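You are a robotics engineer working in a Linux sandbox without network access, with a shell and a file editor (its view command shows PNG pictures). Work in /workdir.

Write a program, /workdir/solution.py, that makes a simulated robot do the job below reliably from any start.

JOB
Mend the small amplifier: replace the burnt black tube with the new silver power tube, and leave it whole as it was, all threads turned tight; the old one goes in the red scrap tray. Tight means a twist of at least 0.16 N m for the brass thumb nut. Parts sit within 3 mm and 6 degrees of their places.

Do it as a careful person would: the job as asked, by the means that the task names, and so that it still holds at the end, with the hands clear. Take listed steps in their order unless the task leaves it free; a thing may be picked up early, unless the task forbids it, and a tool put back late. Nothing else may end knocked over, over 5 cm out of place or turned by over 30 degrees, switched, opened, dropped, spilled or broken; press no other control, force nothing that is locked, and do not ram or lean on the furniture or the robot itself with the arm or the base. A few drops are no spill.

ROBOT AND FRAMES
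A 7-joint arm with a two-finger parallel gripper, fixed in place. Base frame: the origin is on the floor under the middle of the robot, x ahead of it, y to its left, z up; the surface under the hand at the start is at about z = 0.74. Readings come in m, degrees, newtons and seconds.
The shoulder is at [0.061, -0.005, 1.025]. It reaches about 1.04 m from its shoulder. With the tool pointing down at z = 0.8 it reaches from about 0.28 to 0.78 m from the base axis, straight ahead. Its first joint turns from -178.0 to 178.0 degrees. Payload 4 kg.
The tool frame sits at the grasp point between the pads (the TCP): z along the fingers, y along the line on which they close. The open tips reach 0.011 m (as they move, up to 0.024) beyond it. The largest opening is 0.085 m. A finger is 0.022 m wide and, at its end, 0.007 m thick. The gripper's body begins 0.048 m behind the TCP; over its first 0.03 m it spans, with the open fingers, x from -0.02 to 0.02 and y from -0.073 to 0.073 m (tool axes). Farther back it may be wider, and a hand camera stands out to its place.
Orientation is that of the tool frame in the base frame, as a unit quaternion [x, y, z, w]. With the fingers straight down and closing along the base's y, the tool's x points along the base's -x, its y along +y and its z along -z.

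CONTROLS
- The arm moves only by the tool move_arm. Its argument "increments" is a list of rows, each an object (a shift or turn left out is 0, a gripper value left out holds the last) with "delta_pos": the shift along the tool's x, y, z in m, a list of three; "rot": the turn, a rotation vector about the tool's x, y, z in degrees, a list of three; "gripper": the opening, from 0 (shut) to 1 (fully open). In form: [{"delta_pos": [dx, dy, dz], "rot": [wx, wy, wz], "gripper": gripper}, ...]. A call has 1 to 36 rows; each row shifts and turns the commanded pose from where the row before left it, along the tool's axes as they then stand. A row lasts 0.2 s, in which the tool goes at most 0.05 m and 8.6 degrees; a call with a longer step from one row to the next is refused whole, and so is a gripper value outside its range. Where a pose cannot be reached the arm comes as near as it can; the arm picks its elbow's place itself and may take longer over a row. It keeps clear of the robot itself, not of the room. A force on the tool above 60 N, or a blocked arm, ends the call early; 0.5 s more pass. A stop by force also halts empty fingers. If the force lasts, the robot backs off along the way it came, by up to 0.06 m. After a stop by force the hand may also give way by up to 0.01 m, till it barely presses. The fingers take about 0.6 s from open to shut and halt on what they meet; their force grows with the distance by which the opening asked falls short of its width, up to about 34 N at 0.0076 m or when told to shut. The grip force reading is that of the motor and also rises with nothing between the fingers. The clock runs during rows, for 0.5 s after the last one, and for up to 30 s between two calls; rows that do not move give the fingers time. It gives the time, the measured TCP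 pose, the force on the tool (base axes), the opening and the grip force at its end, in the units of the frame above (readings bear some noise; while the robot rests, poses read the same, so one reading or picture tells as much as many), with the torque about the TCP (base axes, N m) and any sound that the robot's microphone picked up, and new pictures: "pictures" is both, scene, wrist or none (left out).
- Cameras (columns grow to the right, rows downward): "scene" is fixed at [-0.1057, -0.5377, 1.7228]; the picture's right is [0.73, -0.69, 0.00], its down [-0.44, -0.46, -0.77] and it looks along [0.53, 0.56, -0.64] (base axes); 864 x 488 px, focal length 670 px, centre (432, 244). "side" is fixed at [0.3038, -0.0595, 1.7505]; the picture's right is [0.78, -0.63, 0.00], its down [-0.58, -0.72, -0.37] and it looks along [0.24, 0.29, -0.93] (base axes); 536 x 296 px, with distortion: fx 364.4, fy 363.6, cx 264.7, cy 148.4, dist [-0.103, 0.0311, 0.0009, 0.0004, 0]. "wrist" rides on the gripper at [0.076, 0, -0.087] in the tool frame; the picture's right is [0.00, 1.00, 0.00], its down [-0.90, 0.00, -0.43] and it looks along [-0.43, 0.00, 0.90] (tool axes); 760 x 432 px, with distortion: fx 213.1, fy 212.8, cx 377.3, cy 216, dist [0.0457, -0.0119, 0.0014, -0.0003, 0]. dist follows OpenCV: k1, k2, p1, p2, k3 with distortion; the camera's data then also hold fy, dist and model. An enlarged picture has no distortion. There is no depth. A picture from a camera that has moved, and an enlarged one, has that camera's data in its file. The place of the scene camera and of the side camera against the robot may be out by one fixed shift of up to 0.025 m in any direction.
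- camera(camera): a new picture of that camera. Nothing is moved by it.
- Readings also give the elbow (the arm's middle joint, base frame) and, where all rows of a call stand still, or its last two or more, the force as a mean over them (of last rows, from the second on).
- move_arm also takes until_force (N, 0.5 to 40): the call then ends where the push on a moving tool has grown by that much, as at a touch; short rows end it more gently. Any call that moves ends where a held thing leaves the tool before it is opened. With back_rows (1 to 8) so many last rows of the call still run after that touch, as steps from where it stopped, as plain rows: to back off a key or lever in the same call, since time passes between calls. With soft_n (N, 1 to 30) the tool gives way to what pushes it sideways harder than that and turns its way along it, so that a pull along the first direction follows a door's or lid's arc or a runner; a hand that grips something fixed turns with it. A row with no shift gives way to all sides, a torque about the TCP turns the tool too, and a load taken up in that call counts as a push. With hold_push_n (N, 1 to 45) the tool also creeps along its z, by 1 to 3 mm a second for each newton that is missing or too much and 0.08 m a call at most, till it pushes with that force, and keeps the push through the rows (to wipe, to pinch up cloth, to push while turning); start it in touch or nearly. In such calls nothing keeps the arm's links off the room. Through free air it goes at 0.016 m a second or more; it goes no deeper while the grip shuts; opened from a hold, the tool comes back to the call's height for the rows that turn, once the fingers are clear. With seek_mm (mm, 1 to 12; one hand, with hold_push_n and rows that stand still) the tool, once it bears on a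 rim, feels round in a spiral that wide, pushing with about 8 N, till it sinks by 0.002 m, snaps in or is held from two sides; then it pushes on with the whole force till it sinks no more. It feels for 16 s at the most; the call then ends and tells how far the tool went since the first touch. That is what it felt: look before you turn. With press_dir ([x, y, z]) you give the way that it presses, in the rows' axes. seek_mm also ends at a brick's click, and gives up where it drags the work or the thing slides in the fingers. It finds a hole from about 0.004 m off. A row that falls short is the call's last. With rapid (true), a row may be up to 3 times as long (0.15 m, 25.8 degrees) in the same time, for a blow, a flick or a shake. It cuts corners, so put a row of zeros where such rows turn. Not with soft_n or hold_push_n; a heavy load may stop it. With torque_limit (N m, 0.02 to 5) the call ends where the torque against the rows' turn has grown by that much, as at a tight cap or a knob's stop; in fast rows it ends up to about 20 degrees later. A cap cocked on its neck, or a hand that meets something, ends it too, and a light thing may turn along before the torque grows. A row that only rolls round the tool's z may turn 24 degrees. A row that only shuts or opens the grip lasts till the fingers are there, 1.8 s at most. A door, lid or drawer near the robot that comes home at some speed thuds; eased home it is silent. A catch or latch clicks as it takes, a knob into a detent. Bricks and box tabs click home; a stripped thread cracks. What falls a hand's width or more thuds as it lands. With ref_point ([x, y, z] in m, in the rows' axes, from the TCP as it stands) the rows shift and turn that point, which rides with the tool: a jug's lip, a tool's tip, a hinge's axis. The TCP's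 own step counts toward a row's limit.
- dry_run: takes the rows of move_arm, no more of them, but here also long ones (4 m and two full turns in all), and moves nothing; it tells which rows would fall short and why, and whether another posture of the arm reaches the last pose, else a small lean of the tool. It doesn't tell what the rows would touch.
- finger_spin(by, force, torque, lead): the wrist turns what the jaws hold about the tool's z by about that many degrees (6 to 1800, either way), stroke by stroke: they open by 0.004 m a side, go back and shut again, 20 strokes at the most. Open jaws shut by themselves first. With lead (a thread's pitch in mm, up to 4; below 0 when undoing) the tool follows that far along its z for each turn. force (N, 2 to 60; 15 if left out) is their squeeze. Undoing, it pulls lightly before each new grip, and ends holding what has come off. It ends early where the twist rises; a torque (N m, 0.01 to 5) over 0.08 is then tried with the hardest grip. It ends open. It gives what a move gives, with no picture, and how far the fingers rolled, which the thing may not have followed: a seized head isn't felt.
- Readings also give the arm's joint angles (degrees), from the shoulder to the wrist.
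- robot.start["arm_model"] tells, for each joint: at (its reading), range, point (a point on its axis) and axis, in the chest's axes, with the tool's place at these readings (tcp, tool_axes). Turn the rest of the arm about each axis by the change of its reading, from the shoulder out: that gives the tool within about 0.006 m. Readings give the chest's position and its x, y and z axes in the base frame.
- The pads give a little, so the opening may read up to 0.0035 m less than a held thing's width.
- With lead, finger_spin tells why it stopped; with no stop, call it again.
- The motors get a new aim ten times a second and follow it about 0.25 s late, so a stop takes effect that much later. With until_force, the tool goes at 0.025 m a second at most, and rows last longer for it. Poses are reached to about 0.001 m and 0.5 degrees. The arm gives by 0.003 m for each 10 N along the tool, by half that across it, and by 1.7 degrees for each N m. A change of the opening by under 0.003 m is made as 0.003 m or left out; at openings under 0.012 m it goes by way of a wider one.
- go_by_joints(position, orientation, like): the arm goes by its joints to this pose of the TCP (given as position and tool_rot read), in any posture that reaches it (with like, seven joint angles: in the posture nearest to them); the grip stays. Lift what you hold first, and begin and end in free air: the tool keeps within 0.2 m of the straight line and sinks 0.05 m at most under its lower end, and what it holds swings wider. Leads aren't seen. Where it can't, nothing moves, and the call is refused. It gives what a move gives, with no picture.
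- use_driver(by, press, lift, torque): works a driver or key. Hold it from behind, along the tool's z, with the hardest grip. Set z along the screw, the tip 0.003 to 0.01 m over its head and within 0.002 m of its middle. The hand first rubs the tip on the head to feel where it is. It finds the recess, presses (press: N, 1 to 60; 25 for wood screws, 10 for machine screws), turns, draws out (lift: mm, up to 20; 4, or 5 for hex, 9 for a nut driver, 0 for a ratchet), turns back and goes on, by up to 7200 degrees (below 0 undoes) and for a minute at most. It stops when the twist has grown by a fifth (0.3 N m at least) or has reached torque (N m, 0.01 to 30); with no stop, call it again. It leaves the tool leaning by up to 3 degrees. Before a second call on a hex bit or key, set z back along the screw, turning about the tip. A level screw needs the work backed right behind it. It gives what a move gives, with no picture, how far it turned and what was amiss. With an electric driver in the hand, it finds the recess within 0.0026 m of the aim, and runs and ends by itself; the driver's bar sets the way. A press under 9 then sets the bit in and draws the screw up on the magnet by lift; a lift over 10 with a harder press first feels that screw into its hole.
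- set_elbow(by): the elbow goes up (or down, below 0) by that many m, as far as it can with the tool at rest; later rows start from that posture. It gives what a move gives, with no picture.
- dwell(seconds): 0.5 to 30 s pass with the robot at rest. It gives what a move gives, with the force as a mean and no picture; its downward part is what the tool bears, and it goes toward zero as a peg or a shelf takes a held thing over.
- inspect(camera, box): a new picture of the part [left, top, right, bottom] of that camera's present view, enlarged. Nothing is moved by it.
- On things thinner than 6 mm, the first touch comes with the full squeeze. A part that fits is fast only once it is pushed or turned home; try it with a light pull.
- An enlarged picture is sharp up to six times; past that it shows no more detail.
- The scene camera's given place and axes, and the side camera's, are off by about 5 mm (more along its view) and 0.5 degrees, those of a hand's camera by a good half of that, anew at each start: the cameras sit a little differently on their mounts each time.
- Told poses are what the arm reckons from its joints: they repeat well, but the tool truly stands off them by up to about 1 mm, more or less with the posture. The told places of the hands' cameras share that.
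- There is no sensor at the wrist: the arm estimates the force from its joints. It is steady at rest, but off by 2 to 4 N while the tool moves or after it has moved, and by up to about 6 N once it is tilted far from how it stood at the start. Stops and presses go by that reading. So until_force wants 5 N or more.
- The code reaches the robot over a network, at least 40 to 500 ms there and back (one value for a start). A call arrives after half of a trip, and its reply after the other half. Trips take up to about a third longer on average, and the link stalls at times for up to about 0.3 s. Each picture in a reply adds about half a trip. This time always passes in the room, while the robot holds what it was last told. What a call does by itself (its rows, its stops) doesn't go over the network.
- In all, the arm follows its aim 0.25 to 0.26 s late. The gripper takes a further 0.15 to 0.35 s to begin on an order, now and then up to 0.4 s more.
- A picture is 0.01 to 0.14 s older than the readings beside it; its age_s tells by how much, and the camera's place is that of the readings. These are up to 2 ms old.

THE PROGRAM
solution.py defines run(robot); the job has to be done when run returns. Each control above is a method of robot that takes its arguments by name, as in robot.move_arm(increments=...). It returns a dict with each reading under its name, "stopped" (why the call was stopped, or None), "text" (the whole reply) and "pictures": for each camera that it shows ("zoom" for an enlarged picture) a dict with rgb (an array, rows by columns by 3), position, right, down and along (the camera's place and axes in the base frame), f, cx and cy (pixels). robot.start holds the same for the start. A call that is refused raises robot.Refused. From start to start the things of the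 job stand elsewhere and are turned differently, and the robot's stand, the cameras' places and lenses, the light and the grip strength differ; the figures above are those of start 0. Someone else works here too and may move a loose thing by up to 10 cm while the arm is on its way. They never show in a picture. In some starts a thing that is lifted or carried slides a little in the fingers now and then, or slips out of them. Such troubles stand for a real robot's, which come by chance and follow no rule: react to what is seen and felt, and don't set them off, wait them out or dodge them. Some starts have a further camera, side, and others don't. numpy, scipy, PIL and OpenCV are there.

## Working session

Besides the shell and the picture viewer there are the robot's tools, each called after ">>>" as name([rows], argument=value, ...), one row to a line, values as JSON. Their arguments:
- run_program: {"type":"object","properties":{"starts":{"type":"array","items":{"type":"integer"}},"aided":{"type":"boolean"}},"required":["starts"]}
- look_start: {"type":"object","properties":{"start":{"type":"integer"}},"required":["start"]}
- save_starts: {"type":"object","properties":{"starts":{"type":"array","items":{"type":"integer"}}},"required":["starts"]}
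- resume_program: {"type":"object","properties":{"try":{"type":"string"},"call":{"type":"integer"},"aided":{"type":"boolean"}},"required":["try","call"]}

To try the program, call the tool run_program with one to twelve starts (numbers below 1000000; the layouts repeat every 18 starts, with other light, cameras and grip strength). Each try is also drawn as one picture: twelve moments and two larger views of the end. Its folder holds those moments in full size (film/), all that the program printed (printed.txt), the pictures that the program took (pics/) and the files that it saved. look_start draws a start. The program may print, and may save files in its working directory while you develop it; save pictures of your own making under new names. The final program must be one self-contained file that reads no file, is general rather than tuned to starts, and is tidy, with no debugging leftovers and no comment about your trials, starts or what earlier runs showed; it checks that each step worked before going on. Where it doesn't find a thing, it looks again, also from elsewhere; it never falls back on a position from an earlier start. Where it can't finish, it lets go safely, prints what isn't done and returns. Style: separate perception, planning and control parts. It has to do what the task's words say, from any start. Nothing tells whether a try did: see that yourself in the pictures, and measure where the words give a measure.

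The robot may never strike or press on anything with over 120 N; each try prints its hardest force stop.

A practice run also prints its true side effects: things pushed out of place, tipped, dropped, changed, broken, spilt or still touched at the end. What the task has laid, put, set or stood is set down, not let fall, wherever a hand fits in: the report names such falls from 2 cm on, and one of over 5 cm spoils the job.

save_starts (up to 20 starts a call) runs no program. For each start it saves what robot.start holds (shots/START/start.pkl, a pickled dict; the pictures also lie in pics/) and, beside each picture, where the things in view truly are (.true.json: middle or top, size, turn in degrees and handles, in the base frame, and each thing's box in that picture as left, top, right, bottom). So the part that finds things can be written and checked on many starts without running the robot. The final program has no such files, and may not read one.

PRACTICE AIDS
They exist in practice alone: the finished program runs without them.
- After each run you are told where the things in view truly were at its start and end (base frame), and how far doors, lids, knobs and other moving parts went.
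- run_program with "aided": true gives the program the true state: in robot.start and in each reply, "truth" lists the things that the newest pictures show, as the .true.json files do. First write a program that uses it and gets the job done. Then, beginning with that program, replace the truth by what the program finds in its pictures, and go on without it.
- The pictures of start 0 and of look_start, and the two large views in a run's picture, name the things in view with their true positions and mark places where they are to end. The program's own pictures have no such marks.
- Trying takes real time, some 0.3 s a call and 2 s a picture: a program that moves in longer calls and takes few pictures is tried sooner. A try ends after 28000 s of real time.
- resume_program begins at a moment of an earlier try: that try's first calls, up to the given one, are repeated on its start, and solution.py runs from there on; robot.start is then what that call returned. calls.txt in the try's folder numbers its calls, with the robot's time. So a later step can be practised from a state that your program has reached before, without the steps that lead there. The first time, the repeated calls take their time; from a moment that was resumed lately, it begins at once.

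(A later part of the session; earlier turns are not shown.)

```bash
cd /workdir; cat src/00_head.py src/10_shapes.py src/20_vision.py
```

```text
"""Replace the burnt tube of the small amplifier.

The nuts come off and are laid on the cage, the cage goes onto the board and the keeper bar onto the
edge of the chassis. The black tube goes into the scrap tray, the silver one into its socket, and the
rest goes back on in reverse order.

Lengths are in metres and angles in degrees. A pose is a 4 x 4 matrix. The amplifier's own frame
lies on the board under the middle of the cage: x to its back, y to its left, z up.
"""
import functools
import itertools
from typing import NamedTuple

import cv2
import numpy as np
from scipy.optimize import least_squares
from scipy.spatial.transform import Rotation

# ======================================================================================
# Dimensions
# ======================================================================================

BENCH_LEVEL, BOARD_THICKNESS = 0.74, 0.007
BOARD_LEVEL = BENCH_LEVEL + BOARD_THICKNESS
BOARD_X, BOARD_Y = (-0.18, 0.16), (-0.28, 0.26)     # the board in the amplifier's frame
CHASSIS_TOP, SOCKET_TOP, KEEPER_TOP, CAGE_TOP, STUD_TOP, NUT_TOP = 0.05, 0.064, 0.136, 0.142, 0.153, 0.154
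STUD_Y, SOCKET_Y = 0.058, 0.026
PITCH, THREAD = 0.001, 0.0056                       # a nut's way per turn, and the least that it goes in all
SPIGOT, TUBE_LENGTH, TUBE_RADIUS = 0.012, 0.071, 0.016
TUBE_MIDDLE, TUBE_GRIP = 0.03, 0.036                # where it balances and where it is held, from the foot of its base
TRAY_FLOOR = 0.004
FULL_OPENING = 0.085
UP = np.array([0.0, 0.0, 1.0])


class Trouble(Exception):
    """A step did not work."""


# ======================================================================================
# Geometry
# ======================================================================================

def pose_of(position=(0, 0, 0), axes=np.eye(3)):
    pose = np.eye(4)
    pose[:3, :3], pose[:3, 3] = axes, position
    return pose


def frame(position=(0, 0, 0), yaw=0.0, pitch=0.0):
    return pose_of(position, Rotation.from_euler('ZY', [yaw, pitch], degrees=True).as_matrix())


def motion(step):
    """The pose of a shift and a rotation vector; several steps give several poses."""
    step = np.asarray(step, float)
    poses = np.zeros(step.shape[:-1] + (4, 4))
    poses[..., :3, :3] = Rotation.from_rotvec(step[..., 3:], degrees=True).as_matrix()
    poses[..., :3, 3], poses[..., 3, 3] = step[..., :3], 1.0
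    return poses


def step_between(start, end):
    """The shift and rotation vector, in the axes of start, that lead to end."""
    change = np.linalg.inv(start) @ end
    return np.r_[change[:3, 3], Rotation.from_matrix(change[:3, :3]).as_rotvec(degrees=True)]


def shifted(pose, offset):
    return pose_of(pose[:3, 3] + offset, pose[:3, :3])


def raised(pose, height):
    return shifted(pose, height * UP)


def carry(pose, points):
    """Points given in a pose's frame, seen from outside it."""
    return points @ np.swapaxes(pose[..., :3, :3], -1, -2) + pose[..., None, :3, 3]


def spot(pose, *point):
    return pose[:3, :3] @ point + pose[:3, 3]


def yaw_of(pose):
    return np.degrees(np.arctan2(pose[1, 0], pose[0, 0]))


def wrap(angle):
    return (angle + 180.0) % 360.0 - 180.0


def tool_pose(position, heading, lean=0.0):
    """The tool pointing down, its camera looking toward heading, its body leaning that way by lean."""
    return frame(position, heading) @ frame(pitch=180.0 + lean)


def stance_of(pose):
    """The heading and the lean of a tool pose."""
    heading = np.degrees(np.arctan2(-pose[0, 1], pose[1, 1]))
    ahead = frame(yaw=heading)[:3, 0]
    return heading, np.degrees(np.arctan2(-pose[:3, 2] @ ahead, -pose[2, 2]))


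def corners(low, high):
    return np.array(list(itertools.product(*zip(low, high))))


def prism(x_range, polygon, gap=None):
    """Points on a prism along x over a polygon in y and z: its corners, or all over it, gap apart."""
    polygon = np.array(polygon, float)
    if gap is None:
        return np.array([(x, *corner) for x in x_range for corner in polygon])
    rim = np.vstack([np.linspace(a, b, int(np.linalg.norm(b - a) / gap) + 1, endpoint=False)
                     for a, b in zip(polygon, np.roll(polygon, -1, axis=0))])
    middle = polygon.mean(axis=0)
    shares = np.arange(0, 1, 2 * gap / np.ptp(polygon, axis=0).min())[1:]
    ends = [(x, *point) for x in x_range for share in shares for point in middle + share * (rim[::2] - middle)]
    return np.array([(x, *point) for x in np.linspace(*x_range, int(np.ptp(x_range) / gap) + 2) for point in rim] + ends)


def oblong(y_range, z_range):
    return [(y_range[0], z_range[0]), (y_range[1], z_range[0]), (y_range[1], z_range[1]), (y_range[0], z_range[1])]


def hand_parts(opening):
    """The hand as prisms in the tool frame: those that its camera sees, and those farther back."""
    swing = 0.0376 - (FULL_OPENING - opening) / 2
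    y, z = opening / 2, np.sqrt(0.0571 ** 2 - swing ** 2) - 0.032     # the inner corner of a finger tip
    finger = [(0.011, oblong((y, y + 0.0075), (z - 0.0375, z))),
              (0.008, [(y + 0.0075, z - 0.008), (y + 0.014, z - 0.012), (y + 0.016, z - 0.03), (y + 0.0075, z - 0.03)]),
              (0.0135, [(y + 0.002, z - 0.03), (y + 0.016, z - 0.03), (y + 0.032, z - 0.047), (y + 0.03, z - 0.057), (y + 0.002, z - 0.05)]),
              (0.0195, [(y + 0.002, z - 0.04), (y + 0.013, z - 0.04), (0.022, -0.08), (0.007, -0.075)]),
              (0.0135, [(y + 0.02, z - 0.05), (y + 0.032, z - 0.047), (0.069, -0.065 - swing / 2), (0.045, -0.09), (0.03, -0.085)])]
    front = [((-half, half), np.array(polygon) * (side, 1)) for half, polygon in finger for side in (-1, 1)]
    front.append(((-0.03, 0.03), oblong((-0.038, 0.038), (-0.1, -0.057))))
    back = [((-0.042, 0.042), oblong((-0.042, 0.042), (-0.2, -0.09))), ((-0.045, 0.045), oblong((-0.06, 0.06), (-0.36, -0.2))),
            ((0.06, 0.1), oblong((-0.016, 0.016), (-0.135, -0.08))), ((0.035, 0.085), oblong((-0.046, 0.046), (-0.175, -0.135))),
            ((-0.055, -0.035), oblong((-0.018, 0.018), (-0.125, -0.085)))]
    return front, back


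# ======================================================================================
# Perception: what the parts look like
# ======================================================================================

FAINT, LIKELY, SURE = 0.35, 0.55, 0.95      # levels of likeness between a shape and a picture


def arc(radius, count, centre=(0, 0, 0), start=0.0, end=360.0):
    """Edge points along a level circle: rows of position and tangent."""
    angle = np.radians(start + (np.arange(count) + 0.5) * (end - start) / count)
    cos, sin, zero = np.cos(angle), np.sin(angle), np.zeros(count)
    return np.c_[np.c_[cos, sin, zero] * radius + centre, -sin, cos, zero]


def cylinder(radius, heights):
    return np.vstack([arc(radius, 16, (0, 0, z))[:, :3] for z in heights])


def line(start, end, count):
    start, end = np.array(start, float), np.array(end, float)
    share = (np.arange(count)[:, None] + 0.5) / count
    return np.c_[start + share * (end - start), np.tile((end - start) / np.linalg.norm(end - start), (count, 1))]


def rectangle(length, width, gap, corner=0.0, centre=(0, 0, 0)):
    """Edge points, gap apart, along the straight parts of a level rectangle."""
    x, y, sides = length / 2, width / 2, []
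    for sign in (-1, 1):
        sides.append(line((corner - x, sign * y, 0), (x - corner, sign * y, 0), round(length / gap)))
        sides.append(line((sign * x, corner - y, 0), (sign * x, y - corner, 0), round(1.5 * width / gap)))
    return np.vstack(sides) + np.r_[centre, 0, 0, 0]


def roundings(length, width, radius):
    """Edge points along the rounded corners of a level rectangle."""
    centres = [(x * (length / 2 - radius), y * (width / 2 - radius), 0) for x, y in ((1, 1), (-1, 1), (-1, -1), (1, -1))]
    return np.vstack([arc(radius, 5, centre, 90 * index, 90 * index + 90) for index, centre in enumerate(centres)])


class Shape:
    """A part's edges and coloured patches in its own frame, whose origin is the middle of its top.

    rest is the origin's height over what the part lies on, period the turn after which it looks the
    same, bounds a box around it. A patch is a colour, points that have it and points that do not.
    play is how far it may slide along its x and z and swivel between the pads; likely is the least
    likeness that counts.
    """

    def __init__(self, name, edges, rest, period, bounds, patches=(), play=(0, 0.014, 0), likely=LIKELY):
        self.name, self.edges, self.rest, self.period = name, np.vstack(edges), rest, period
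        self.bounds, self.patches, self.play, self.likely = bounds, patches, play, likely

    def outline(self, eye):
        return self.edges

    def skin(self):
        x, y, z = zip(*self.bounds)
        return prism(x, oblong(y, z), 0.007) if self.period else cylinder(x[1], z)


class TubeShape(Shape):
    """A tube: x runs from the foot of the base toward the dome. Its outline depends on the view."""

    def __init__(self, name):
        dome = np.radians(np.linspace(10, 86, 14))
        along = np.r_[np.linspace(-0.008, -0.004, 5), np.linspace(0.002, 0.015, 9), np.linspace(0.021, 0.051, 11)]
        self.along = np.r_[along, 0.053 + 0.018 * np.sin(dome)]
        self.radius = np.r_[[0.004] * 5, [0.016] * 9, [0.015] * 11, 0.015 * np.cos(dome)]
        self.slope = np.r_[np.zeros(25), -0.015 / 0.018 * np.tan(dome)]
        base = np.array([(x, y, 0.012) for x in (0.004, 0.008, 0.013) for y in (-0.009, -0.003, 0.003, 0.009)])
        around = np.array([(x, y, 0) for x in (0.004, 0.012) for y in (-0.024, 0.024)])
        glass = np.vstack([base + (0.02, 0, 0), base + (0.045, 0, 0)])
        super().__init__(name, [np.zeros((0, 6))], TUBE_RADIUS, 360, ((-SPIGOT, -0.016, -0.016), (TUBE_LENGTH, 0.016, 0.016)),
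                         [('brown', base, around), ('brown', base, glass)], (0.014, 0.014, 0), 0.75)

    def skin(self):
        profile = [(-SPIGOT, 0.004), (0.0, TUBE_RADIUS), *zip(self.along, self.radius)]
        return np.vstack([arc(radius, 16, (0, 0, x))[:, [2, 0, 1]] for x, radius in profile])

    def outline(self, eye):
        toward = np.arctan2(eye[2], eye[1])
        grazing = (self.radius - self.slope * (self.along - eye[0])) / np.hypot(eye[1], eye[2])
        seen, edges = np.abs(grazing) < 1, []
        for sign in (-1, 1):
            angle = toward + sign * np.arccos(grazing[seen])
            ring = np.c_[np.cos(angle), np.sin(angle)]
            points = np.c_[self.along[seen], ring * self.radius[seen, None]]
            tangents = np.cross(np.c_[-self.slope[seen], ring], points - eye)
            edges.append(np.c_[points, tangents / np.linalg.norm(tangents, axis=1)[:, None]])
        for x in (0.0, 0.017):
            rim = arc(TUBE_RADIUS, 14, (0, 0, x), np.degrees(toward) - 70, np.degrees(toward) + 70)
            edges.append(rim[:, [2, 0, 1, 5, 3, 4]])
        return np.vstack(edges)


def holes(radius, count, x, z=0.0):
    return np.vstack([arc(radius, count, (sign * x, 0, z)) for sign in (-1, 1)])


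NUT = Shape('nut', [arc(0.0117, 32), arc(0.0035, 16)], 0.012, 0, ((-0.012, -0.012, -0.012), (0.012, 0.012, 0)),
            [('brass', arc(0.008, 16)[:, :3], arc(0.019, 16)[:, :3])])
CAGE = Shape('cage', [rectangle(0.148, 0.048, 0.005), holes(0.004, 14, STUD_Y)], 0.092, 180,
             ((-0.074, -0.024, -0.092), (0.074, 0.024, 0)), play=(0, 0.016, 15))
KEEPER = Shape('keeper bar', [rectangle(0.136, 0.034, 0.005, 0.008), holes(0.00375, 14, STUD_Y), holes(0.01325, 20, SOCKET_Y)],
               0.008, 180, ((-0.068, -0.017, -0.008), (0.068, 0.017, 0)),
               [('orange', rectangle(0.125, 0.026, 0.008)[:, :3], rectangle(0.15, 0.05, 0.008)[:, :3])], (0, 0.014, 24), 0.8)
TRAY = Shape('scrap tray', [rectangle(0.11, 0.075, 0.005, 0.006), roundings(0.11, 0.075, 0.006)], 0.03, 180,
             ((-0.055, -0.0375, -0.03), (0.055, 0.0375, 0)),
             [('red', rectangle(0.106, 0.071, 0.008, 0.004)[:, :3], rectangle(0.119, 0.084, 0.008)[:, :3])], likely=0.7)
STAND = Shape('tube stand', [arc(0.022, 36), arc(0.0045, 12)], 0.014, 0, ((-0.0225, -0.0225, -0.014), (0.0225, 0.0225, 0)),
              [('wood', arc(0.014, 16)[:, :3], arc(0.04, 16)[:, :3])])
TUBE = TubeShape('tube')
STUD = Shape('stud', [arc(0.0022, 20), arc(0.003, 20, (0, 0, -0.0008))], 0.0, 0, None)
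LID = Shape('cage with its nuts', [rectangle(0.048, 0.148, 0.005, 0.0, (0, 0, CAGE_TOP - NUT_TOP))]
            + [arc(0.0117, 28, (0, y, 0)) for y in (-STUD_Y, STUD_Y)], NUT_TOP, 180, None,
            [('brass', arc(0.008, 12, (0, y, 0))[:, :3], arc(0.022, 12, (0, y, 0))[:, :3]) for y in (-STUD_Y, STUD_Y)], likely=0.8)

# Colours as hue and least saturation in the plane of log(red / green) and log(green / blue).
COLOURS = {'red': (8, 0.5), 'brown': (18, 0.25), 'orange': (45, 0.5), 'brass': (76, 0.5), 'wood': (66, 0.3)}


# ======================================================================================
# Perception: finding shapes in pictures
# ======================================================================================

def grid(half, cell):
    """Points in the x-y plane, in rows and columns of 2 * half + 1 around the origin."""
    steps = np.arange(-half, half + 1) * cell
    return np.stack(np.broadcast_arrays(steps[None, :], steps[:, None], 0.0), -1)


def edge_field(image, blur=1.0):
    """Per pixel the edge's direction as a doubled-angle vector, of length near 1 on a clear edge."""
    level = cv2.GaussianBlur(np.log(image + 15.0), (0, 0), blur)
    level += 1.5 * (level - level.mean(axis=2, keepdims=True))
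    gx, gy = cv2.Sobel(level, -1, 1, 0), cv2.Sobel(level, -1, 0, 1)
    xx, yy, xy = (gx * gx).sum(axis=2), (gy * gy).sum(axis=2), (gx * gy).sum(axis=2)
    floor = 4.0 * np.median(xx + yy) + 0.02
    return np.dstack([xx - yy, 2 * xy]) / (xx + yy + floor)[..., None]


def colour_map(image, colour):
    """Per pixel how much it has a colour, from 0 to 1."""
    level = np.log(cv2.GaussianBlur(image, (0, 0), 1.0) + 6.0)
    a, b = level[..., 0] - level[..., 1], level[..., 1] - level[..., 2]
    hue, saturation = COLOURS[colour]
    off = wrap(np.degrees(np.arctan2(b, a)) - hue)
    return np.exp(-(off / 22.0) ** 4) * np.clip(2.0 * np.hypot(a, b) / saturation - 1.0, 0, 1)


class Picture:
    """A picture with its camera; clear tells the pixels that count."""

    def __init__(self, data):
        self.image = np.asarray(data['rgb'], np.float32)
        axes = Rotation.from_matrix(np.array([data['right'], data['down'], data['along']]).T).as_matrix()
        self.pose = pose_of(data['position'], axes)
        self.focal = np.array([data['f'], data.get('fy', data['f'])])
        self.centre = np.array([data['cx'], data['cy']])
        self.dist = data.get('dist')
        self.size = np.array(self.image.shape[1::-1])
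        self.clear = np.zeros(self.image.shape[:2], np.uint8)
        self.clear[3:-3, 3:-3] = 1
        self.cache = {}

    def hide(self, points):
        """Leave out what lies behind the hull of some points."""
        cv2.fillConvexPoly(self.clear, cv2.convexHull(self.project(points).round().astype(np.int32)), 0)

    def project(self, points, pose=None):
        pose = self.pose if pose is None else pose
        local = (points - pose[:3, 3]) @ pose[:3, :3]
        flat = np.clip(local[..., :2] / np.maximum(local[..., 2:], 1e-3), -20, 20)
        if self.dist is not None:
            k1, k2, p1, p2, k3 = self.dist
            x, y = flat[..., 0], flat[..., 1]
            r2 = np.minimum(x * x + y * y, 4.5)
            gain = 1 + r2 * (k1 + r2 * (k2 + r2 * k3))
            flat = np.stack([x * gain + 2 * p1 * x * y + p2 * (r2 + 2 * x * x),
                             y * gain + p1 * (r2 + 2 * y * y) + 2 * p2 * x * y], -1)
        return flat * self.focal + self.centre

    def scale(self, point):
        """Pixels per metre at a point."""
        return self.focal[0] / max((point - self.pose[:3, 3]) @ self.pose[:3, 2], 1e-3)

    def sample(self, layer, pixels):
        """The values of a layer at pixels, and whether these are in plain view."""
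        at = np.clip(np.rint(pixels), 0, self.size - 1).astype(int)
        return layer[at[..., 1], at[..., 0]], self.clear[at[..., 1], at[..., 0]] > 0

    def layer(self, kind, spread=0.0):
        """The edge field or a colour map, made once."""
        key = kind, round(spread)
        if key not in self.cache:
            if kind == 'edges':
                self.cache[key] = edge_field(self.image, 1.0 + 0.7 * key[1])
            else:
                self.cache[key] = colour_map(self.image, kind)
        return self.cache[key]

    def outline(self, shape, pose):
        return shape.outline(spot(np.linalg.inv(pose), *self.pose[:3, 3]))

    def trace(self, edges, poses):
        """Pixels and unit normals of edge points."""
        pixels = self.project(carry(poses, edges[:, :3]))
        along = self.project(carry(poses, edges[:, :3] + 1e-4 * edges[:, 3:])) - pixels
        along /= np.linalg.norm(along, axis=-1, keepdims=True) + 1e-12
        return pixels, along[..., ::-1] * (-1, 1)

    def top_view(self, plane, reach, cell):
        """The x-y plane of a pose as a square picture (columns along x, rows along y), what is clear in it, and its points."""
        points = carry(plane, grid(round(reach / cell), cell))
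        pixels = self.project(points).astype(np.float32)
        image = cv2.GaussianBlur(self.image, (0, 0), max(0.4 * cell * self.scale(plane[:3, 3]), 0.3))
        return (cv2.remap(image, pixels, None, cv2.INTER_LINEAR, borderMode=cv2.BORDER_REPLICATE),
                cv2.remap(self.clear, pixels, None, cv2.INTER_NEAREST).astype(np.float32), points)


class HandPicture(Picture):
    """A picture by the hand camera, without the hand. The camera's pose is reckoned from the tool's."""

    def __init__(self, data, tool, mount, opening):
        super().__init__(data)
        self.tool, self.pose = tool, tool @ mount
        for part in hand_parts(opening)[0]:
            self.hide(carry(tool, prism(*part)))


def likeness(picture, shape, poses, spread=0.0):
    """How well a shape shows at each of some similar poses: about 1 for clear edges all round."""
    pixels, normals = picture.trace(picture.outline(shape, poses[len(poses) // 2]), poses)
    field, seen = picture.sample(picture.layer('edges', spread), pixels)
    nx, ny = normals[..., 0], normals[..., 1]
    support = seen * (field[..., 0] * (nx * nx - ny * ny) + field[..., 1] * 2 * nx * ny)
    score = support.sum(-1) / np.maximum(seen.sum(-1), 0.6 * seen.shape[-1])
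    for colour, *places in shape.patches:
        for sign, points in zip((1, -1), places):
            values, seen = picture.sample(picture.layer(colour), picture.project(carry(poses, points)))
            score += sign * 0.5 / len(shape.patches) * (values * seen).sum(-1) / np.maximum(seen.sum(-1), 1)
    return score


def sweep(picture, shape, pose, spans, gap):
    """The best pose on a grid around a guess; spans are its half widths, gap its step as a length."""
    lever = np.abs(picture.outline(shape, pose)[:, :3]).max()
    gaps = [gap] * 3 + [np.degrees(gap / lever)] * 3
    grids = [np.linspace(-span, span, 2 * int(np.ceil(span / step)) + 1) for span, step in zip(spans, gaps)]
    poses = pose @ motion(np.stack(np.meshgrid(*grids, indexing='ij'), -1).reshape(-1, 6))
    spread = min(0.6 * gap * picture.scale(pose[:3, 3]), 5.0)
    chunks = np.array_split(poses, len(poses) // 2000 + 1)
    return poses[np.concatenate([likeness(picture, shape, chunk, spread) for chunk in chunks]).argmax()]


def scan(picture, shape, ground, reach, cell=0.0015, count=3):
    """The likeliest poses of a shape that lies anywhere on a square of ground, given by its middle's pose."""
    plane = raised(ground, shape.rest)
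    eye = spot(np.linalg.inv(plane), *picture.pose[:3, 3])

    def flattened(points, turn):
        points = carry(turn, points)
        return eye[:2] + (points[:, :2] - eye[:2]) * (eye[2] / (eye[2] - points[:, 2:]))

    stencils = []
    colours = sorted({patch[0] for patch in shape.patches})
    for yaw in np.arange(0, shape.period or 1, 5):
        turn = frame(yaw=yaw)
        edges = shape.outline(eye @ turn[:3, :3])
        at = flattened(edges[:, :3], turn)
        along = flattened(edges[:, :3] + 1e-4 * edges[:, 3:], turn) - at
        angle = 2 * np.arctan2(along[:, 1], along[:, 0])
        marks = [(at, 0, -np.cos(angle)), (at, 1, -np.sin(angle))]
        for colour, *places in shape.patches:
            marks += [(flattened(points, turn), 2 + colours.index(colour), sign * 0.5 / len(shape.patches))
                      for sign, points in zip((1, -1), places)]
        stencils.append((yaw, marks))
    half = int(max(np.abs(mark[0]).max() for _, marks in stencils for mark in marks) / cell) + 1
    image, clear, points = picture.top_view(plane, reach + half * cell, cell)
    layers = np.dstack([edge_field(image)] + [colour_map(image, colour) for colour in colours]) * clear[..., None]
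    scores = []
    for _, marks in stencils:
        kernel = np.zeros((2 * half + 1, 2 * half + 1, layers.shape[2]), np.float32)
        for at, channel, weight in marks:
            columns, rows = np.rint(at / cell).astype(int).T + half
            np.add.at(kernel[..., channel], (rows, columns), weight / len(at))
        scores.append(cv2.matchTemplate(layers, kernel, cv2.TM_CCORR))
    best, which, poses = np.max(scores, axis=0), np.argmax(scores, axis=0), []
    for _ in range(count):
        row, column = np.unravel_index(best.argmax(), best.shape)
        poses.append(frame(points[row + half, column + half], yaw_of(plane) + stencils[which[row, column]][0]))
        cv2.circle(best, (int(column), int(row)), int(0.012 / cell), -1, -1)
    return poses


def nearest_edges(picture, pixels, normals, window):
    """For each pixel the distance along its normal to the likeliest edge, and a weight for it."""
    offsets = np.arange(-window - 1.5, window + 1.51, 0.5)
    sideways = normals[:, None, None, ::-1] * (-1, 1) * np.array([-1.5, 0, 1.5])[:, None]
    at = pixels[:, None, None] + offsets[:, None, None] * normals[:, None, None] + sideways
    at = at.reshape(len(pixels), -1, 2).astype(np.float32)
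    profile = cv2.remap(picture.image, at, None, cv2.INTER_LINEAR, borderMode=cv2.BORDER_REPLICATE)
    profile = profile.reshape(len(pixels), len(offsets), 3, 3).mean(axis=2)
    change = profile[:, 4:] + profile[:, 3:-1] - profile[:, 1:-3] - profile[:, :-4]
    change = np.linalg.norm(change + 1.5 * (change - change.mean(axis=2, keepdims=True)), axis=2)
    contrast = change / (profile[:, 2:-2].mean(axis=2) + 30.0)
    peaks = (change[:, 1:-1] >= change[:, :-2]) & (change[:, 1:-1] >= change[:, 2:])
    clarity = contrast[:, 1:-1] / (contrast[:, 1:-1] + 0.4)
    best = (peaks * clarity * np.exp(-(offsets[3:-3] / window) ** 2)).argmax(axis=1)
    rows = np.arange(len(pixels))
    before, peak, after = (change[rows, best + k] for k in range(3))
    offset = offsets[3:-3][best] + 0.25 * (before - after) / np.minimum(before - 2 * peak + after, -1e-6)
    return np.clip(offset, -window, window), (peaks * clarity)[rows, best] * picture.sample(picture.clear, pixels)[1]


def refine(picture, shape, pose, freedom, slack=0.0015):
    """Draw a shape's outline onto the picture's edges; freedom is how far each coordinate may stray."""
    freedom = np.array(freedom, float)
    free, step = np.flatnonzero(freedom), np.zeros(6)
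    probes = np.diag([1e-4] * 3 + [0.1] * 3)[free]
    widest = np.clip(slack * picture.scale(pose[:3, 3]), 3.0, 14.0)
    for window in np.geomspace(widest, 2.0, 7):
        current = pose @ motion(step)
        edges = picture.outline(shape, current)
        pixels, normals = picture.trace(edges, current)
        offsets, weights = nearest_edges(picture, pixels, normals, window)
        moved = picture.project(carry(pose @ motion(step + probes), edges[:, :3]))
        slopes = ((moved - pixels) * normals).sum(-1).T / probes.sum(axis=1) * freedom[free]
        change = np.zeros(len(free))
        for _ in range(4):
            trust = weights / (1 + ((offsets - slopes @ change) / (0.35 * window)) ** 2)
            change = np.linalg.solve(slopes.T @ (trust[:, None] * slopes) + np.eye(len(free)),
                                     slopes.T @ (trust * offsets) - step[free] / freedom[free])
        step[free] += change * freedom[free]
    return pose @ motion(step)


def rate(picture, shape, pose):
    return float(likeness(picture, shape, pose[None])[0])


def find_board(pictures):
    """The amplifier's frame, roughly, from the blue board with its paler surround."""
    cell, blue, seen = 0.006, 0.0, 0.0
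    for picture in pictures:
        image, clear, points = picture.top_view(frame((0.45, 0.0, BOARD_LEVEL)), 1.1, cell)
        level = np.log(image + 6.0)
        tint = level[..., 2] - level[..., 0]
        weight = clear * (image.mean(axis=2) > 45) * (np.abs(level[..., 0] - level[..., 1]) < 0.25)
        tint -= np.percentile(tint[weight > 0], 70) if weight.any() else 0.0
        blue, seen = blue + weight * np.clip(tint / 0.12 + 0.7, -1, 1) - 0.5 * (clear - weight), seen + clear
    blue = (blue / np.maximum(seen, 1)).astype(np.float32)
    half = int(0.4 / cell)
    centres = points[half:-half, half:-half]
    best = (-1.0, None)
    for yaw in np.arange(-120, 121, 3):
        x, y, _ = np.moveaxis(grid(half, cell) @ frame(yaw=yaw)[:3, :3], -1, 0)
        outside = np.maximum(np.abs(x - np.mean(BOARD_X)) - np.ptp(BOARD_X) / 2, np.abs(y - np.mean(BOARD_Y)) - np.ptp(BOARD_Y) / 2)
        inner, outer = (outside < 0) & ((x < -0.06) | (np.abs(y) > 0.12)), (outside > 0) & (outside < 0.04)
        score = cv2.matchTemplate(blue, (inner / inner.sum() - outer / outer.sum()).astype(np.float32), cv2.TM_CCORR)
        score[centres @ frame(yaw=yaw)[:3, 0] < 0.25] = -1
        at = np.unravel_index(score.argmax(), score.shape)
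        if score[at] > best[0]:
            best = (float(score[at]), frame(centres[at], yaw))
    return best[1]
```

```bash
cd /workdir; cat src/25_sight.py src/30_planning.py
```

```text
LYING = (0.01, 0.01, 0, 0, 0, 5)             # how far a fit may stray: a thing that lies level,
AFLOAT = (0.003, 0.003, 0.003, 0, 0, 0)      # one whose height is not known,
ASKEW = (0.01, 0.01, 0.006, 5, 8, 5)         # one that is propped up,
HELD = (0.002, 0.001, 0, 0, 0, 1.0)          # and one that has kept its place in the fingers


def best_fit(picture, shape, guesses, freedom, slack=0.002):
    """The best of the fits from several guesses, and its likeness."""
    if not shape.period:
        freedom = (*freedom[:5], 0)
    fits = [refine(picture, shape, guess, freedom, slack) for guess in guesses]
    return max(((fit, rate(picture, shape, fit)) for fit in fits), key=lambda found: found[1])


def find_near(picture, shape, pose, reach=0.008, freedom=LYING):
    """A shape close to where it is expected."""
    spans = (reach, reach, 0, 0, 0, 600 * reach if shape.period else 0)
    return best_fit(picture, shape, [sweep(picture, shape, pose, spans, max(reach / 8, 0.0005))], freedom)


def find_perched(picture, shape, seat):
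    """A shape in its seat, or else caught a little above it and aslant."""
    seated = find_near(picture, shape, seat, 0.004)
    guesses = [sweep(picture, shape, raised(seat, height), (0.008, 0.008, 0, 0, 0, 5), 0.0015) for height in (0.006, 0.012, 0.018, 0.024)]
    perched = best_fit(picture, shape, guesses, ASKEW, 0.004)
    return perched if perched[1] > seated[1] + 0.1 else seated


def find_around(picture, shape, grounds, reach, allowed=lambda pose: True):
    """A shape lying on any of some squares of ground; None if there is no place for it."""
    guesses = [pose for ground in grounds for pose in scan(picture, shape, ground, reach) if allowed(pose)]
    return best_fit(picture, shape, guesses, LYING, 0.003) if guesses else (None, 0.0)


def find_in_fingers(picture, shape, pose):
    """A held shape: about where it was if that fits as well, else wherever it has slid between the pads."""
    kept, kept_score = best_fit(picture, shape, [pose], HELD)
    spans = np.array([shape.play[0], 0, shape.play[1], 0, shape.play[2], 0])
    freedom = spans / 3 + (0, HELD[1], 0, 0, 0, HELD[5])
    fits = [best_fit(picture, shape, [guess], freedom) for guess in (pose, sweep(picture, shape, pose, spans, 0.0015))]
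    slid, slid_score = max(fits, key=lambda fit: fit[1] - 12 * way_between(shape, pose, fit[0]))
    sunk = not shape.play[0] and slid[2, 3] < pose[2, 3] - 0.0015
    drift = min(abs(step_between(pose, kept)[0]) / 0.0015, 1.5) ** 2      # a sinking mistaken for a shift looks like this
    if kept_score - 0.15 * sunk * drift > slid_score - 0.1 - 12 * way_between(shape, pose, slid):
        return kept, kept_score
    return slid, slid_score


def way_between(shape, start, end):
    return np.linalg.norm(carry(start, shape.skin()) - carry(end, shape.skin()), axis=1).mean()


def calibrate(sightings, rough_mount, amplifier):
    """The hand camera's pose in the tool frame, the amplifier's frame and the miss, from nuts seen in many pictures.

    A sighting is a picture, a nut's place in the amplifier's frame and the pixel of its middle.
    """
    spread = np.array([0.003] * 3 + [0.5] * 3 + [0.05, 0.05, 0.001, 10.0])

    def unpack(values):
        values = values * spread
        return rough_mount @ motion(values[:6]), amplifier @ frame(values[6:9], values[9])

    def misses(values):
        mount, pose = unpack(values)
        return np.array([(picture.project(spot(pose, *place), picture.tool @ mount) - pixel) / picture.scale(spot(pose, *place))
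                         for picture, place, pixel in sightings])

    def costs(values):
        return np.r_[misses(values).ravel() / 0.0003, values]

    values = least_squares(costs, np.zeros(10), loss='soft_l1', f_scale=2.0, diff_step=1e-4).x
    return (*unpack(values), float(np.median(np.linalg.norm(misses(values), axis=1))))


def dome_brightness(picture, tube):
    """How bright the top of a tube looks."""
    points = np.vstack([arc(radius, 12, (0, 0, TUBE_LENGTH - 0.001))[:, [2, 0, 1]] for radius in (0.002, 0.004, 0.006)])
    return float(np.median(picture.sample(picture.image, picture.project(carry(tube, points)))[0]))


def looks_burnt(picture, tube):
    """Whether the glass of a tube that is seen from the side is much darker than its base."""
    _, y, z = spot(np.linalg.inv(tube), *picture.pose[:3, 3])
    toward, tones = np.degrees(np.arctan2(z, y)), []
    for rings in ((0.004, 0.008, 0.013), (0.046, 0.052, 0.058)):
        points = np.vstack([arc(0.015, 7, (0, 0, x), toward - 50, toward + 50)[:, [2, 0, 1]] for x in rings])
        tones.append(np.median(picture.sample(picture.image, picture.project(carry(tube, points)))[0]) + 5)
    return tones[1] < 0.6 * tones[0]


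def covered_share(picture, tray):
    """How much of the tray's inside looks black rather than red."""
    pixels = picture.project(carry(tray, grid(9, 0.005)[4:-4].reshape(-1, 3) + (0, 0, -0.012)))
    red, seen = picture.sample(picture.layer('red'), pixels)
    brightness = picture.sample(picture.image, pixels)[0].max(axis=1)
    return float((seen & (red < 0.5) & (brightness < 0.6 * np.percentile(brightness, 75))).sum() / max(seen.sum(), 1))

# ======================================================================================
# Planning
# ======================================================================================

class Thing:
    """A loose thing. pose is None while its place is unknown; width is what the fingers read on it."""

    def __init__(self, name, shape, width=None):
        self.name, self.shape, self.width = name, shape, width
        self.pose = self.last_pose = None
        self.skin = shape.skin()


class Kinematics:
    """The arm with its elbow up."""

    def __init__(self, start):
        model = start['arm_model']
        self.zero, self.limits = np.array(model['at']), np.array(model['range'])
        self.points, self.axes = np.array(model['point']), np.array(model['axis'])
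        self.tool = pose_of(model['tcp'], Rotation.from_matrix(np.array(model['tool_axes']).T).as_matrix())
        self.chest = pose_of(start['chest position'], np.array(start['chest axes']).T)
        self.shoulder = spot(self.chest, *self.points[0, :2], self.points[1, 2])
        self.wrist = np.linalg.norm(self.points[5] - self.tool[:3, 3])
        self.upper, self.fore = np.linalg.norm(np.diff(self.points[[1, 3, 5]], axis=0), axis=1)

    def forward(self, joints):
        pose, points, axes = self.chest, [], []
        for point, axis, angle in zip(self.points, self.axes, np.radians(joints - self.zero)):
            points.append(spot(pose, *point))
            axes.append(pose[:3, :3] @ axis)
            turn = cv2.Rodrigues(axis * angle)[0]
            pose = pose @ pose_of(point - turn @ point, turn)
        return pose @ self.tool, np.array(points), np.array(axes)

    def bearing(self, point):
        return np.degrees(np.arctan2(*(point - self.shoulder)[1::-1]))

    def heading(self, pose, roll=0.0):
        """A pose's heading, unwrapped so that the last joint is as near to roll as can be."""
        middle = self.bearing(pose[:3, 3]) - 180.0 + roll
        return middle + wrap(stance_of(pose)[0] - middle)

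    def slack(self, pose):
        """How much farther the wrist could be from the shoulder."""
        return self.upper + self.fore - np.linalg.norm(spot(pose, 0, 0, -self.wrist) - self.shoulder)

    def bend(self, pose):
        """The angle between the forearm and the tool."""
        line = spot(pose, 0, 0, -self.wrist) - self.shoulder
        length, level = np.linalg.norm(line), np.linalg.norm(line[:2])
        dip = np.arccos(min((self.fore ** 2 + length ** 2 - self.upper ** 2) / (2 * self.fore * length), 1)) - np.arctan2(line[2], level)
        return np.degrees(np.arccos(np.r_[line[:2] / level * np.cos(dip), -np.sin(dip)] @ pose[:3, 2]))

    def within_span(self, pose, spare=0.0):
        return self.slack(pose) > 0.01 + 0.003 * spare and self.bend(pose) < self.limits[5, 1] - 6 - spare

    def solve(self, pose, spare=0.0):
        """Joint angles for a pose, or None where it is out of comfortable reach; spare is more room for the wrist's joints."""
        if not self.within_span(pose):
            return None
        bearing = self.bearing(spot(pose, 0, 0, -self.wrist))
        joints = np.array([bearing, 35, 0, 75, 0, 70, 180 + self.heading(pose) - bearing])
        for _ in range(40):
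            reached, points, axes = self.forward(joints)
            error = np.r_[pose[:3, 3] - reached[:3, 3], 0.3 * cv2.Rodrigues(pose[:3, :3] @ reached[:3, :3].T)[0].ravel()]
            jacobian = np.vstack([np.cross(axes, reached[:3, 3] - points).T, 0.3 * axes.T])[:, [0, 1, 3, 4, 5, 6]]
            change = np.linalg.solve(jacobian.T @ jacobian + 1e-5 * np.eye(6), jacobian.T @ error)
            joints += np.insert(np.degrees(change) * min(1.0, 0.4 / (np.abs(change).max() + 1e-9)), 2, 0.0)
            if np.linalg.norm(error) < 2e-4:
                room = np.minimum(joints - self.limits[:, 0], self.limits[:, 1] - joints)
                return joints if (room > (5, 5, 5, 5, 20 + spare, 5, 20 + spare)).all() else None
        return None


@functools.lru_cache(maxsize=64)
def hand_skin(opening):
    front, back = hand_parts(opening)
    return np.vstack([prism(*part, 0.007) for part in front] + [prism(*part, 0.02) for part in back])


class Block(NamedTuple):
    """An upright obstacle in the amplifier's frame. Its outline lies by radius around a rectangle."""
    middle: np.ndarray
    axes: np.ndarray
    half: np.ndarray
    radius: float
    top: float

    def distance(self, points):
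        beyond = np.abs((points[:, :2] - self.middle) @ self.axes) - self.half
        return np.linalg.norm(np.maximum(beyond, 0), axis=1) - self.radius


def block(x, y, top, radius=0.0):
    return Block(np.array([np.mean(x), np.mean(y)]), np.eye(2), np.array([np.ptp(x), np.ptp(y)]) / 2, radius, top)


def plane(top):
    return block((-2, 2), (-2, 2), top)


GROUND = [block(BOARD_X, BOARD_Y, 0.0), plane(-BOARD_THICKNESS)]
CHASSIS = ([block((-0.046, 0.105), (-0.115, 0.115), CHASSIS_TOP), block((-0.061, -0.04), (-0.02, 0.07), 0.038),
            block((0.058, 0.1), (-0.014, 0.102), 0.107), block((0.05, 0.06), (0.035, 0.095), 0.098),
            block((0.058, 0.1), (-0.094, -0.036), 0.097), block((0.05, 0.06), (-0.087, -0.043), 0.09)]
           + [block((0, 0), (y, y), top, radius) for y in (-STUD_Y, STUD_Y) for radius, top in ((0.005, 0.128), (0.003, STUD_TOP))])
# Room left for the bottles, the tool tray and the leaning card beyond the board's edges.
SURROUNDINGS = ([block((-0.16, 0.2), (0.275, 0.45), 0.1), block((-0.5, 0.5), (0.45, 0.8), 0.5), block((-0.18, 0.3), (-0.7, -0.318), 0.024)]
                + [block((0.17 + 0.55 * z, 0.5), (-0.25, 0.21), z + 0.03) for z in np.arange(0, 0.27, 0.03)])
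LANES = block((-0.06, 0.06), (-0.3, 0.3), 0.2)      # where the hand leans to pull a tube: no place for the cage
LOW_THINGS = plane(0.032)                           # the hand crosses above whatever may lie on the board


class Layout:
    """The amplifier's frame and the loose things, as a height map for the hand and its load."""

    def __init__(self, kinematics):
        self.kinematics, self.amplifier, self.things = kinematics, None, []

    def at(self, x, y, z, yaw=0.0, pitch=0.0):
        return self.amplifier @ frame((x, y, z), yaw, pitch)

    def tool_at(self, x, y, z, heading, lean=0.0):
        return self.amplifier @ tool_pose((x, y, z), heading, lean)

    def local(self, pose):
        return np.linalg.inv(self.amplifier) @ pose

    # ---- the height map ----

    def block_of(self, thing):
        pose = self.local(thing.pose)
        points, upright = carry(pose, corners(*thing.shape.bounds)), abs(pose[2, 0]) > 0.7
        if upright or not thing.shape.period:
            return Block(pose[:2, 3], np.eye(2), np.zeros(2), thing.shape.bounds[1][1], points[:, 2].max())
        axes = frame(yaw=yaw_of(pose))[:2, :2]
        return Block(points[:, :2].mean(axis=0), axes, np.ptp(points[:, :2] @ axes, axis=0) / 2, 0.0, points[:, 2].max())

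    def blocks(self, without=None):
        return CHASSIS + SURROUNDINGS + [self.block_of(thing) for thing in self.things if thing.pose is not None and thing is not without]

    def walls(self, tray):
        solid = self.block_of(tray)
        return [solid._replace(middle=solid.middle + solid.axes @ (side * (solid.half - 0.0015)), half=np.where(side, 0.0015, solid.half))
                for side in np.vstack([np.eye(2), -np.eye(2)])]

    def lift(self, pose, points, margin, blocks, floor=-1.0):
        """How far points that ride with a pose have to rise to be clear of all blocks by a margin (0 if they are).

        Blocks that end below floor need no margin above them.
        """
        points = carry(self.local(pose), points)
        points, lift = points[points[:, 2].argsort()], 0.0
        for obstacle in blocks:
            top = obstacle.top + (margin if obstacle.top > floor else 0.0)
            low = points[:np.searchsorted(points[:, 2], top - lift)]
            over = obstacle.distance(low) <= margin
            if over.any():
                lift = top - low[over.argmax(), 2]
        return lift

    def underside(self, thing, pose):
        """A level just above the lowest point of a thing."""
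        return carry(self.local(pose), thing.skin)[:, 2].min() + 0.003

    def rests(self, thing, pose):
        """Whether a thing could lie like this, on something and within nothing else."""
        local = self.local(pose)
        spine = carry(local, np.linspace(*thing.shape.bounds, 7)[1:-1] * (1, 0, 0))
        level = max(obstacle.top for obstacle in GROUND + self.blocks(without=thing) if obstacle.distance(spine).min() <= 0)
        return abs(local[2, 3] - thing.shape.rest - level) < BOARD_THICKNESS + 0.002

    def may_roll_off(self, pose):
        """Whether a short roll would take a lying tube over the board's edge."""
        return not self.on_board(carry(pose, corners((0.0, -0.03, 0.0), (0.055, 0.03, 0.0))))

    def on_board(self, points, margin=0.0):
        points, (low, high) = carry(self.local(np.eye(4)), points)[:, :2], np.transpose([BOARD_X, BOARD_Y])
        return bool((points > low + margin).all() and (points < high - margin).all())

    def in_view(self, eye, thing, pose):
        """Whether nothing that is known hides a thing."""
        ray = np.linspace(spot(pose, *np.mean(thing.shape.bounds, axis=0)[:2], 0.004), eye, 80)
        return not self.lift(np.eye(4), ray, 0.0, self.blocks(without=thing))

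    def settled(self, tube, pose):
        """How a tube lies at a spot on the board or over its edge: with its weight as low as can be."""
        middle, poses = spot(pose, TUBE_MIDDLE, 0, 0), []
        ground = [obstacle for obstacle in GROUND + CHASSIS if obstacle.top < self.local(pose)[2, 3]]
        for pitch in np.arange(-10, 10.1, 0.5):
            sunk = frame((*middle[:2], BENCH_LEVEL), yaw_of(pose), pitch)
            poses.append(raised(sunk, self.lift(sunk @ frame((-TUBE_MIDDLE, 0, 0)), tube.skin, 0.0, ground)))
        return min(poses, key=lambda lying: lying[2, 3]) @ frame((-TUBE_MIDDLE, 0, 0))

    # ---- ways ----

    def path(self, start, roll, end, points, margin):
        """Poses from start to end: straight up, across at the least safe height, straight down.

        roll is the last joint's angle at the start. The hand stands upright for a wide turn.
        """
        stances = [(self.kinematics.heading(start, roll), stance_of(start)[1]), (self.kinematics.heading(end), stance_of(end)[1])]
        (first, _), (last, _) = stances
        if abs(last - first) > 45:
            stances[1:1] = [(first + np.sign(last - first) * 15, 0.0), (last - np.sign(last - first) * 15, 0.0)]
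        turned = np.r_[0, np.cumsum(np.linalg.norm(np.diff(stances, axis=0), axis=1) + 1e-6)]
        count = int(max(np.linalg.norm((end - start)[:2, 3]) / 0.015, turned[-1] / 7)) + 1
        poses = [tool_pose((1 - share) * start[:3, 3] + share * end[:3, 3],
                           *(np.interp(share * turned[-1], turned, angles) for angles in zip(*stances)))
                 for share in np.linspace(0, 1, count + 1)]
        poses[0], poses[-1] = start, end
        for _ in range(3):
            poses = self.arched(poses, points, margin)
            if all(self.kinematics.within_span(pose) for pose in poses[1:-1]):
                break
            poses[1:-1] = [self.within_reach(pose) for pose in poses[1:-1]]
        return [*poses, end]

    def arched(self, poses, points, margin):
        """Poses raised into one smooth arch that clears all blocks."""
        blocks = self.blocks() + [LOW_THINGS]
        needed = np.pad([pose[2, 3] + self.lift(pose, points, margin, blocks) for pose in poses], 2, mode='edge')
        needed = np.max([needed[k:k + len(poses)] for k in range(5)], axis=0)
        heights = np.minimum(np.maximum.accumulate(needed), np.maximum.accumulate(needed[::-1])[::-1])
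        ramp = 0.012 * np.arange(len(poses))
        for order in (slice(None), slice(None, None, -1)):
            heights[order] = np.maximum.accumulate(heights[order] + ramp) - ramp
        return [raised(pose, height - pose[2, 3]) for pose, height in zip(poses, heights)]

    def within_reach(self, pose):
        """A pose drawn toward the robot as far as needed."""
        inward = -pose[:3, 3] * (1, 1, 0) / np.linalg.norm(pose[:2, 3])
        nearer = (shifted(pose, inward * distance) for distance in np.arange(0, 0.4, 0.004))
        return next((near for near in nearer if self.kinematics.within_span(near, 1.0)), pose)

    # ---- grasps and places ----

    def fits(self, tool, opening, margin, blocks, floor=-1.0, spare=0.0):
        """Whether the hand can come down to a pose from above."""
        return (self.kinematics.within_span(raised(tool, 0.03)) and not self.lift(tool, hand_skin(round(opening, 3)), margin, blocks, floor)
                and self.kinematics.solve(tool, spare) is not None)

    def has_room(self, thing, grasp, opening, margin=0.0):
        in_hole = thing.shape is KEEPER and abs(grasp[0, 1]) > 0.7      # taken lengthwise, one finger stands in a hole
        if in_hole and opening > thing.width + 0.008:
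            return False
        return self.fits(thing.pose @ grasp, opening, margin, GROUND + self.blocks(without=thing), self.underside(thing, thing.pose))

    def grasp(self, thing, grasps):
        """The first of some grasps that has room and the opening for it; twice None if none has."""
        for spare, margin in ((0.016, 0.004), (0.011, 0.002), (0.007, 0.001)):
            for grasp in grasps:
                if self.has_room(thing, grasp, thing.width + spare, margin):
                    return grasp, thing.width + spare
        return None, None

    def is_free(self, thing, pose, grasps, margin):
        """Whether there is room at a pose for a thing and for the hand in each of some grasps."""
        floor = self.underside(thing, pose)
        blocks = [obstacle for obstacle in self.blocks(without=thing) if obstacle.top > floor]
        return (not self.lift(pose, thing.skin, margin, blocks + [LANES] * (thing.shape is CAGE))
                and all(self.fits(pose @ grasp, thing.width + 0.02, 0.7 * margin, blocks, spare=2000 * margin) for grasp in grasps))

    def board_place(self, thing, grasps, wish, yaws):
        """A free place on the board, as near as can be to a wished (x, y); or None."""
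        spots = itertools.product(*(np.arange(low + 0.03, high, 0.02) for low, high in (BOARD_X, BOARD_Y)))
        options = [(np.hypot(x - wish[0], y - wish[1]) + 0.01 * rank - 30 * margin, x, y, yaw, margin)
                   for x, y in spots for rank, yaw in enumerate(yaws) for margin in (0.013, 0.006)]
        for _, x, y, yaw, margin in sorted(options):
            pose = self.at(x, y, thing.shape.rest, yaw)
            safe = self.on_board(carry(pose, thing.skin), 0.008) and not (thing.shape is TUBE and self.may_roll_off(pose))
            if safe and self.is_free(thing, pose, grasps, margin):
                return pose
        return None

    def ledge_place(self, keeper, grip, side):
        """The keeper bar on a front corner of the chassis, with the end that is held over the edge; or None."""
        grasp = np.linalg.inv(grip)
        for yaw in (-90, 90):
            pose = self.at(-0.028, side * 0.105, CHASSIS_TOP + KEEPER.rest, yaw - 10 * side)
            if side * self.local(pose @ grasp)[1, 3] > 0.13 and self.is_free(keeper, pose, [grasp], 0.004):
                return pose
        return None

    def socket_place(self, tube, grip, side):
        """A tube's pose in a socket, turned so that the leaning hand has room and is well within reach."""
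        blocks, best = self.blocks(without=tube), []
        for swing in range(-25, 26, 5):
            pose = self.at(0, side * SOCKET_Y, SOCKET_TOP, swing - 90 * side, -90)
            tool = pose @ np.linalg.inv(grip)
            margin = next((m for m in (0.005, 0.003, 0.001) if self.fits(tool, tube.width + SOCKET_SPARE, m, blocks)), None)
            if margin and self.kinematics.within_span(raised(tool, 0.11)):
                best.append((abs(swing) - 4000 * margin + 1000 * max(0.05 - self.kinematics.slack(tool), 0), swing, pose))
        if not best:
            raise Trouble('the hand has no room at the socket')
        return min(best)[2]

    def tray_place(self, tube, grip, tray):
        """A pose for the held tube on the tray's floor, as nearly level and lengthwise as the hand allows."""
        blocks, walls, opening = self.blocks(without=tray), self.walls(tray), round(tube.width + TRAY_SPARE, 3)
        floor = tray.pose[2, 3] - TRAY.rest + TRAY_FLOOR
        options = itertools.product((0, 180), range(-32, 33, 8), range(-24, 17, 8), (0, -0.005, 0.005), (0, -0.006, 0.006))
        options = sorted(options, key=lambda o: abs(o[1]) + 1.5 * abs(o[2] + 4) + 1000 * (abs(o[3]) + abs(o[4])))
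        for margin in (0.008, 0.003):
            for end, swing, tilt, along, across in options:
                pose = tray.pose @ frame((along, across, 0), end + swing, tilt) @ frame(((SPIGOT - TUBE_LENGTH) / 2, 0, 0))
                pose = raised(pose, floor - carry(pose, tube.skin)[:, 2].min())
                tool = pose @ np.linalg.inv(grip)
                if (self.kinematics.within_span(tool) and not self.lift(pose, tube.skin, margin / 2, walls)
                        and not self.lift(tool, hand_skin(opening), margin / 8, walls) and self.fits(tool, opening, margin, blocks)):
                    return pose
        raise Trouble('the hand does not fit into the scrap tray')


def on_tube(along, heading, lean, depth):
    """A tube between the finger tips, its axis by depth beyond the TCP."""
    return tool_pose((along, 0, 0), heading, lean) @ frame((0, 0, -depth))


def pinch(along, heading, depth, roll=0.0):
    """A flat thing between the fingers, their tips by depth below its top; roll tips the hand toward one finger."""
    return tool_pose((along, 0, -depth), heading) @ motion((0, 0, 0, roll, 0, 0)) @ frame((0, 0, -0.024))


def on_keeper(side):
    """The keeper bar deep between the fingers, by its end on one side of the amplifier."""
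    return pinch(-side * 0.032, 90 - 90 * side, 0.019)


# Grasps are tool poses in the thing's frame, the best first.
NUT_GRASP_HEIGHT = 0.0145
KEEPER_GRASPS = [on_keeper(1), on_keeper(-1), pinch(0, 0, 0.007), pinch(0, 180, 0.007)]     # those in which it can be fitted
GRASPS = {NUT: [tool_pose((0, 0, NUT_GRASP_HEIGHT - 0.001), heading) for heading in (0, 180, -90, 90, -45, 45, -135, 135)],
          CAGE: [pinch(0, heading, 0.024) for heading in (0, 180)],
          KEEPER: (KEEPER_GRASPS
                   + [pinch(along, heading, depth, roll) for depth, roll in ((0.019, 0), (0.007, 0), (0.0035, 9), (0.0035, -9))
                      for along in (0.016, -0.016, 0.032, -0.032, 0.048, -0.048) for heading in (0, 180)]
                   + [pinch(along, heading, 0.007) for along in (0.051, -0.051) for heading in (90, -90)]),
          TUBE: [on_tube(along, heading, lean, depth) for depth in (0.012, 0.017) for lean in (0, 15, -15, 30, -30)
                 for along in (0.032, 0.044, 0.02, 0.052, 0.008, 0.058, 0.001) for heading in (0, 180)]}
SOCKET_GRASP = on_tube(TUBE_GRIP, 0, 35, 0.016)     # clears the stud when the tube stands in its socket
SOCKET_SPARE, TRAY_SPARE = 0.011, 0.005             # how much wider than a tube the fingers open there
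```

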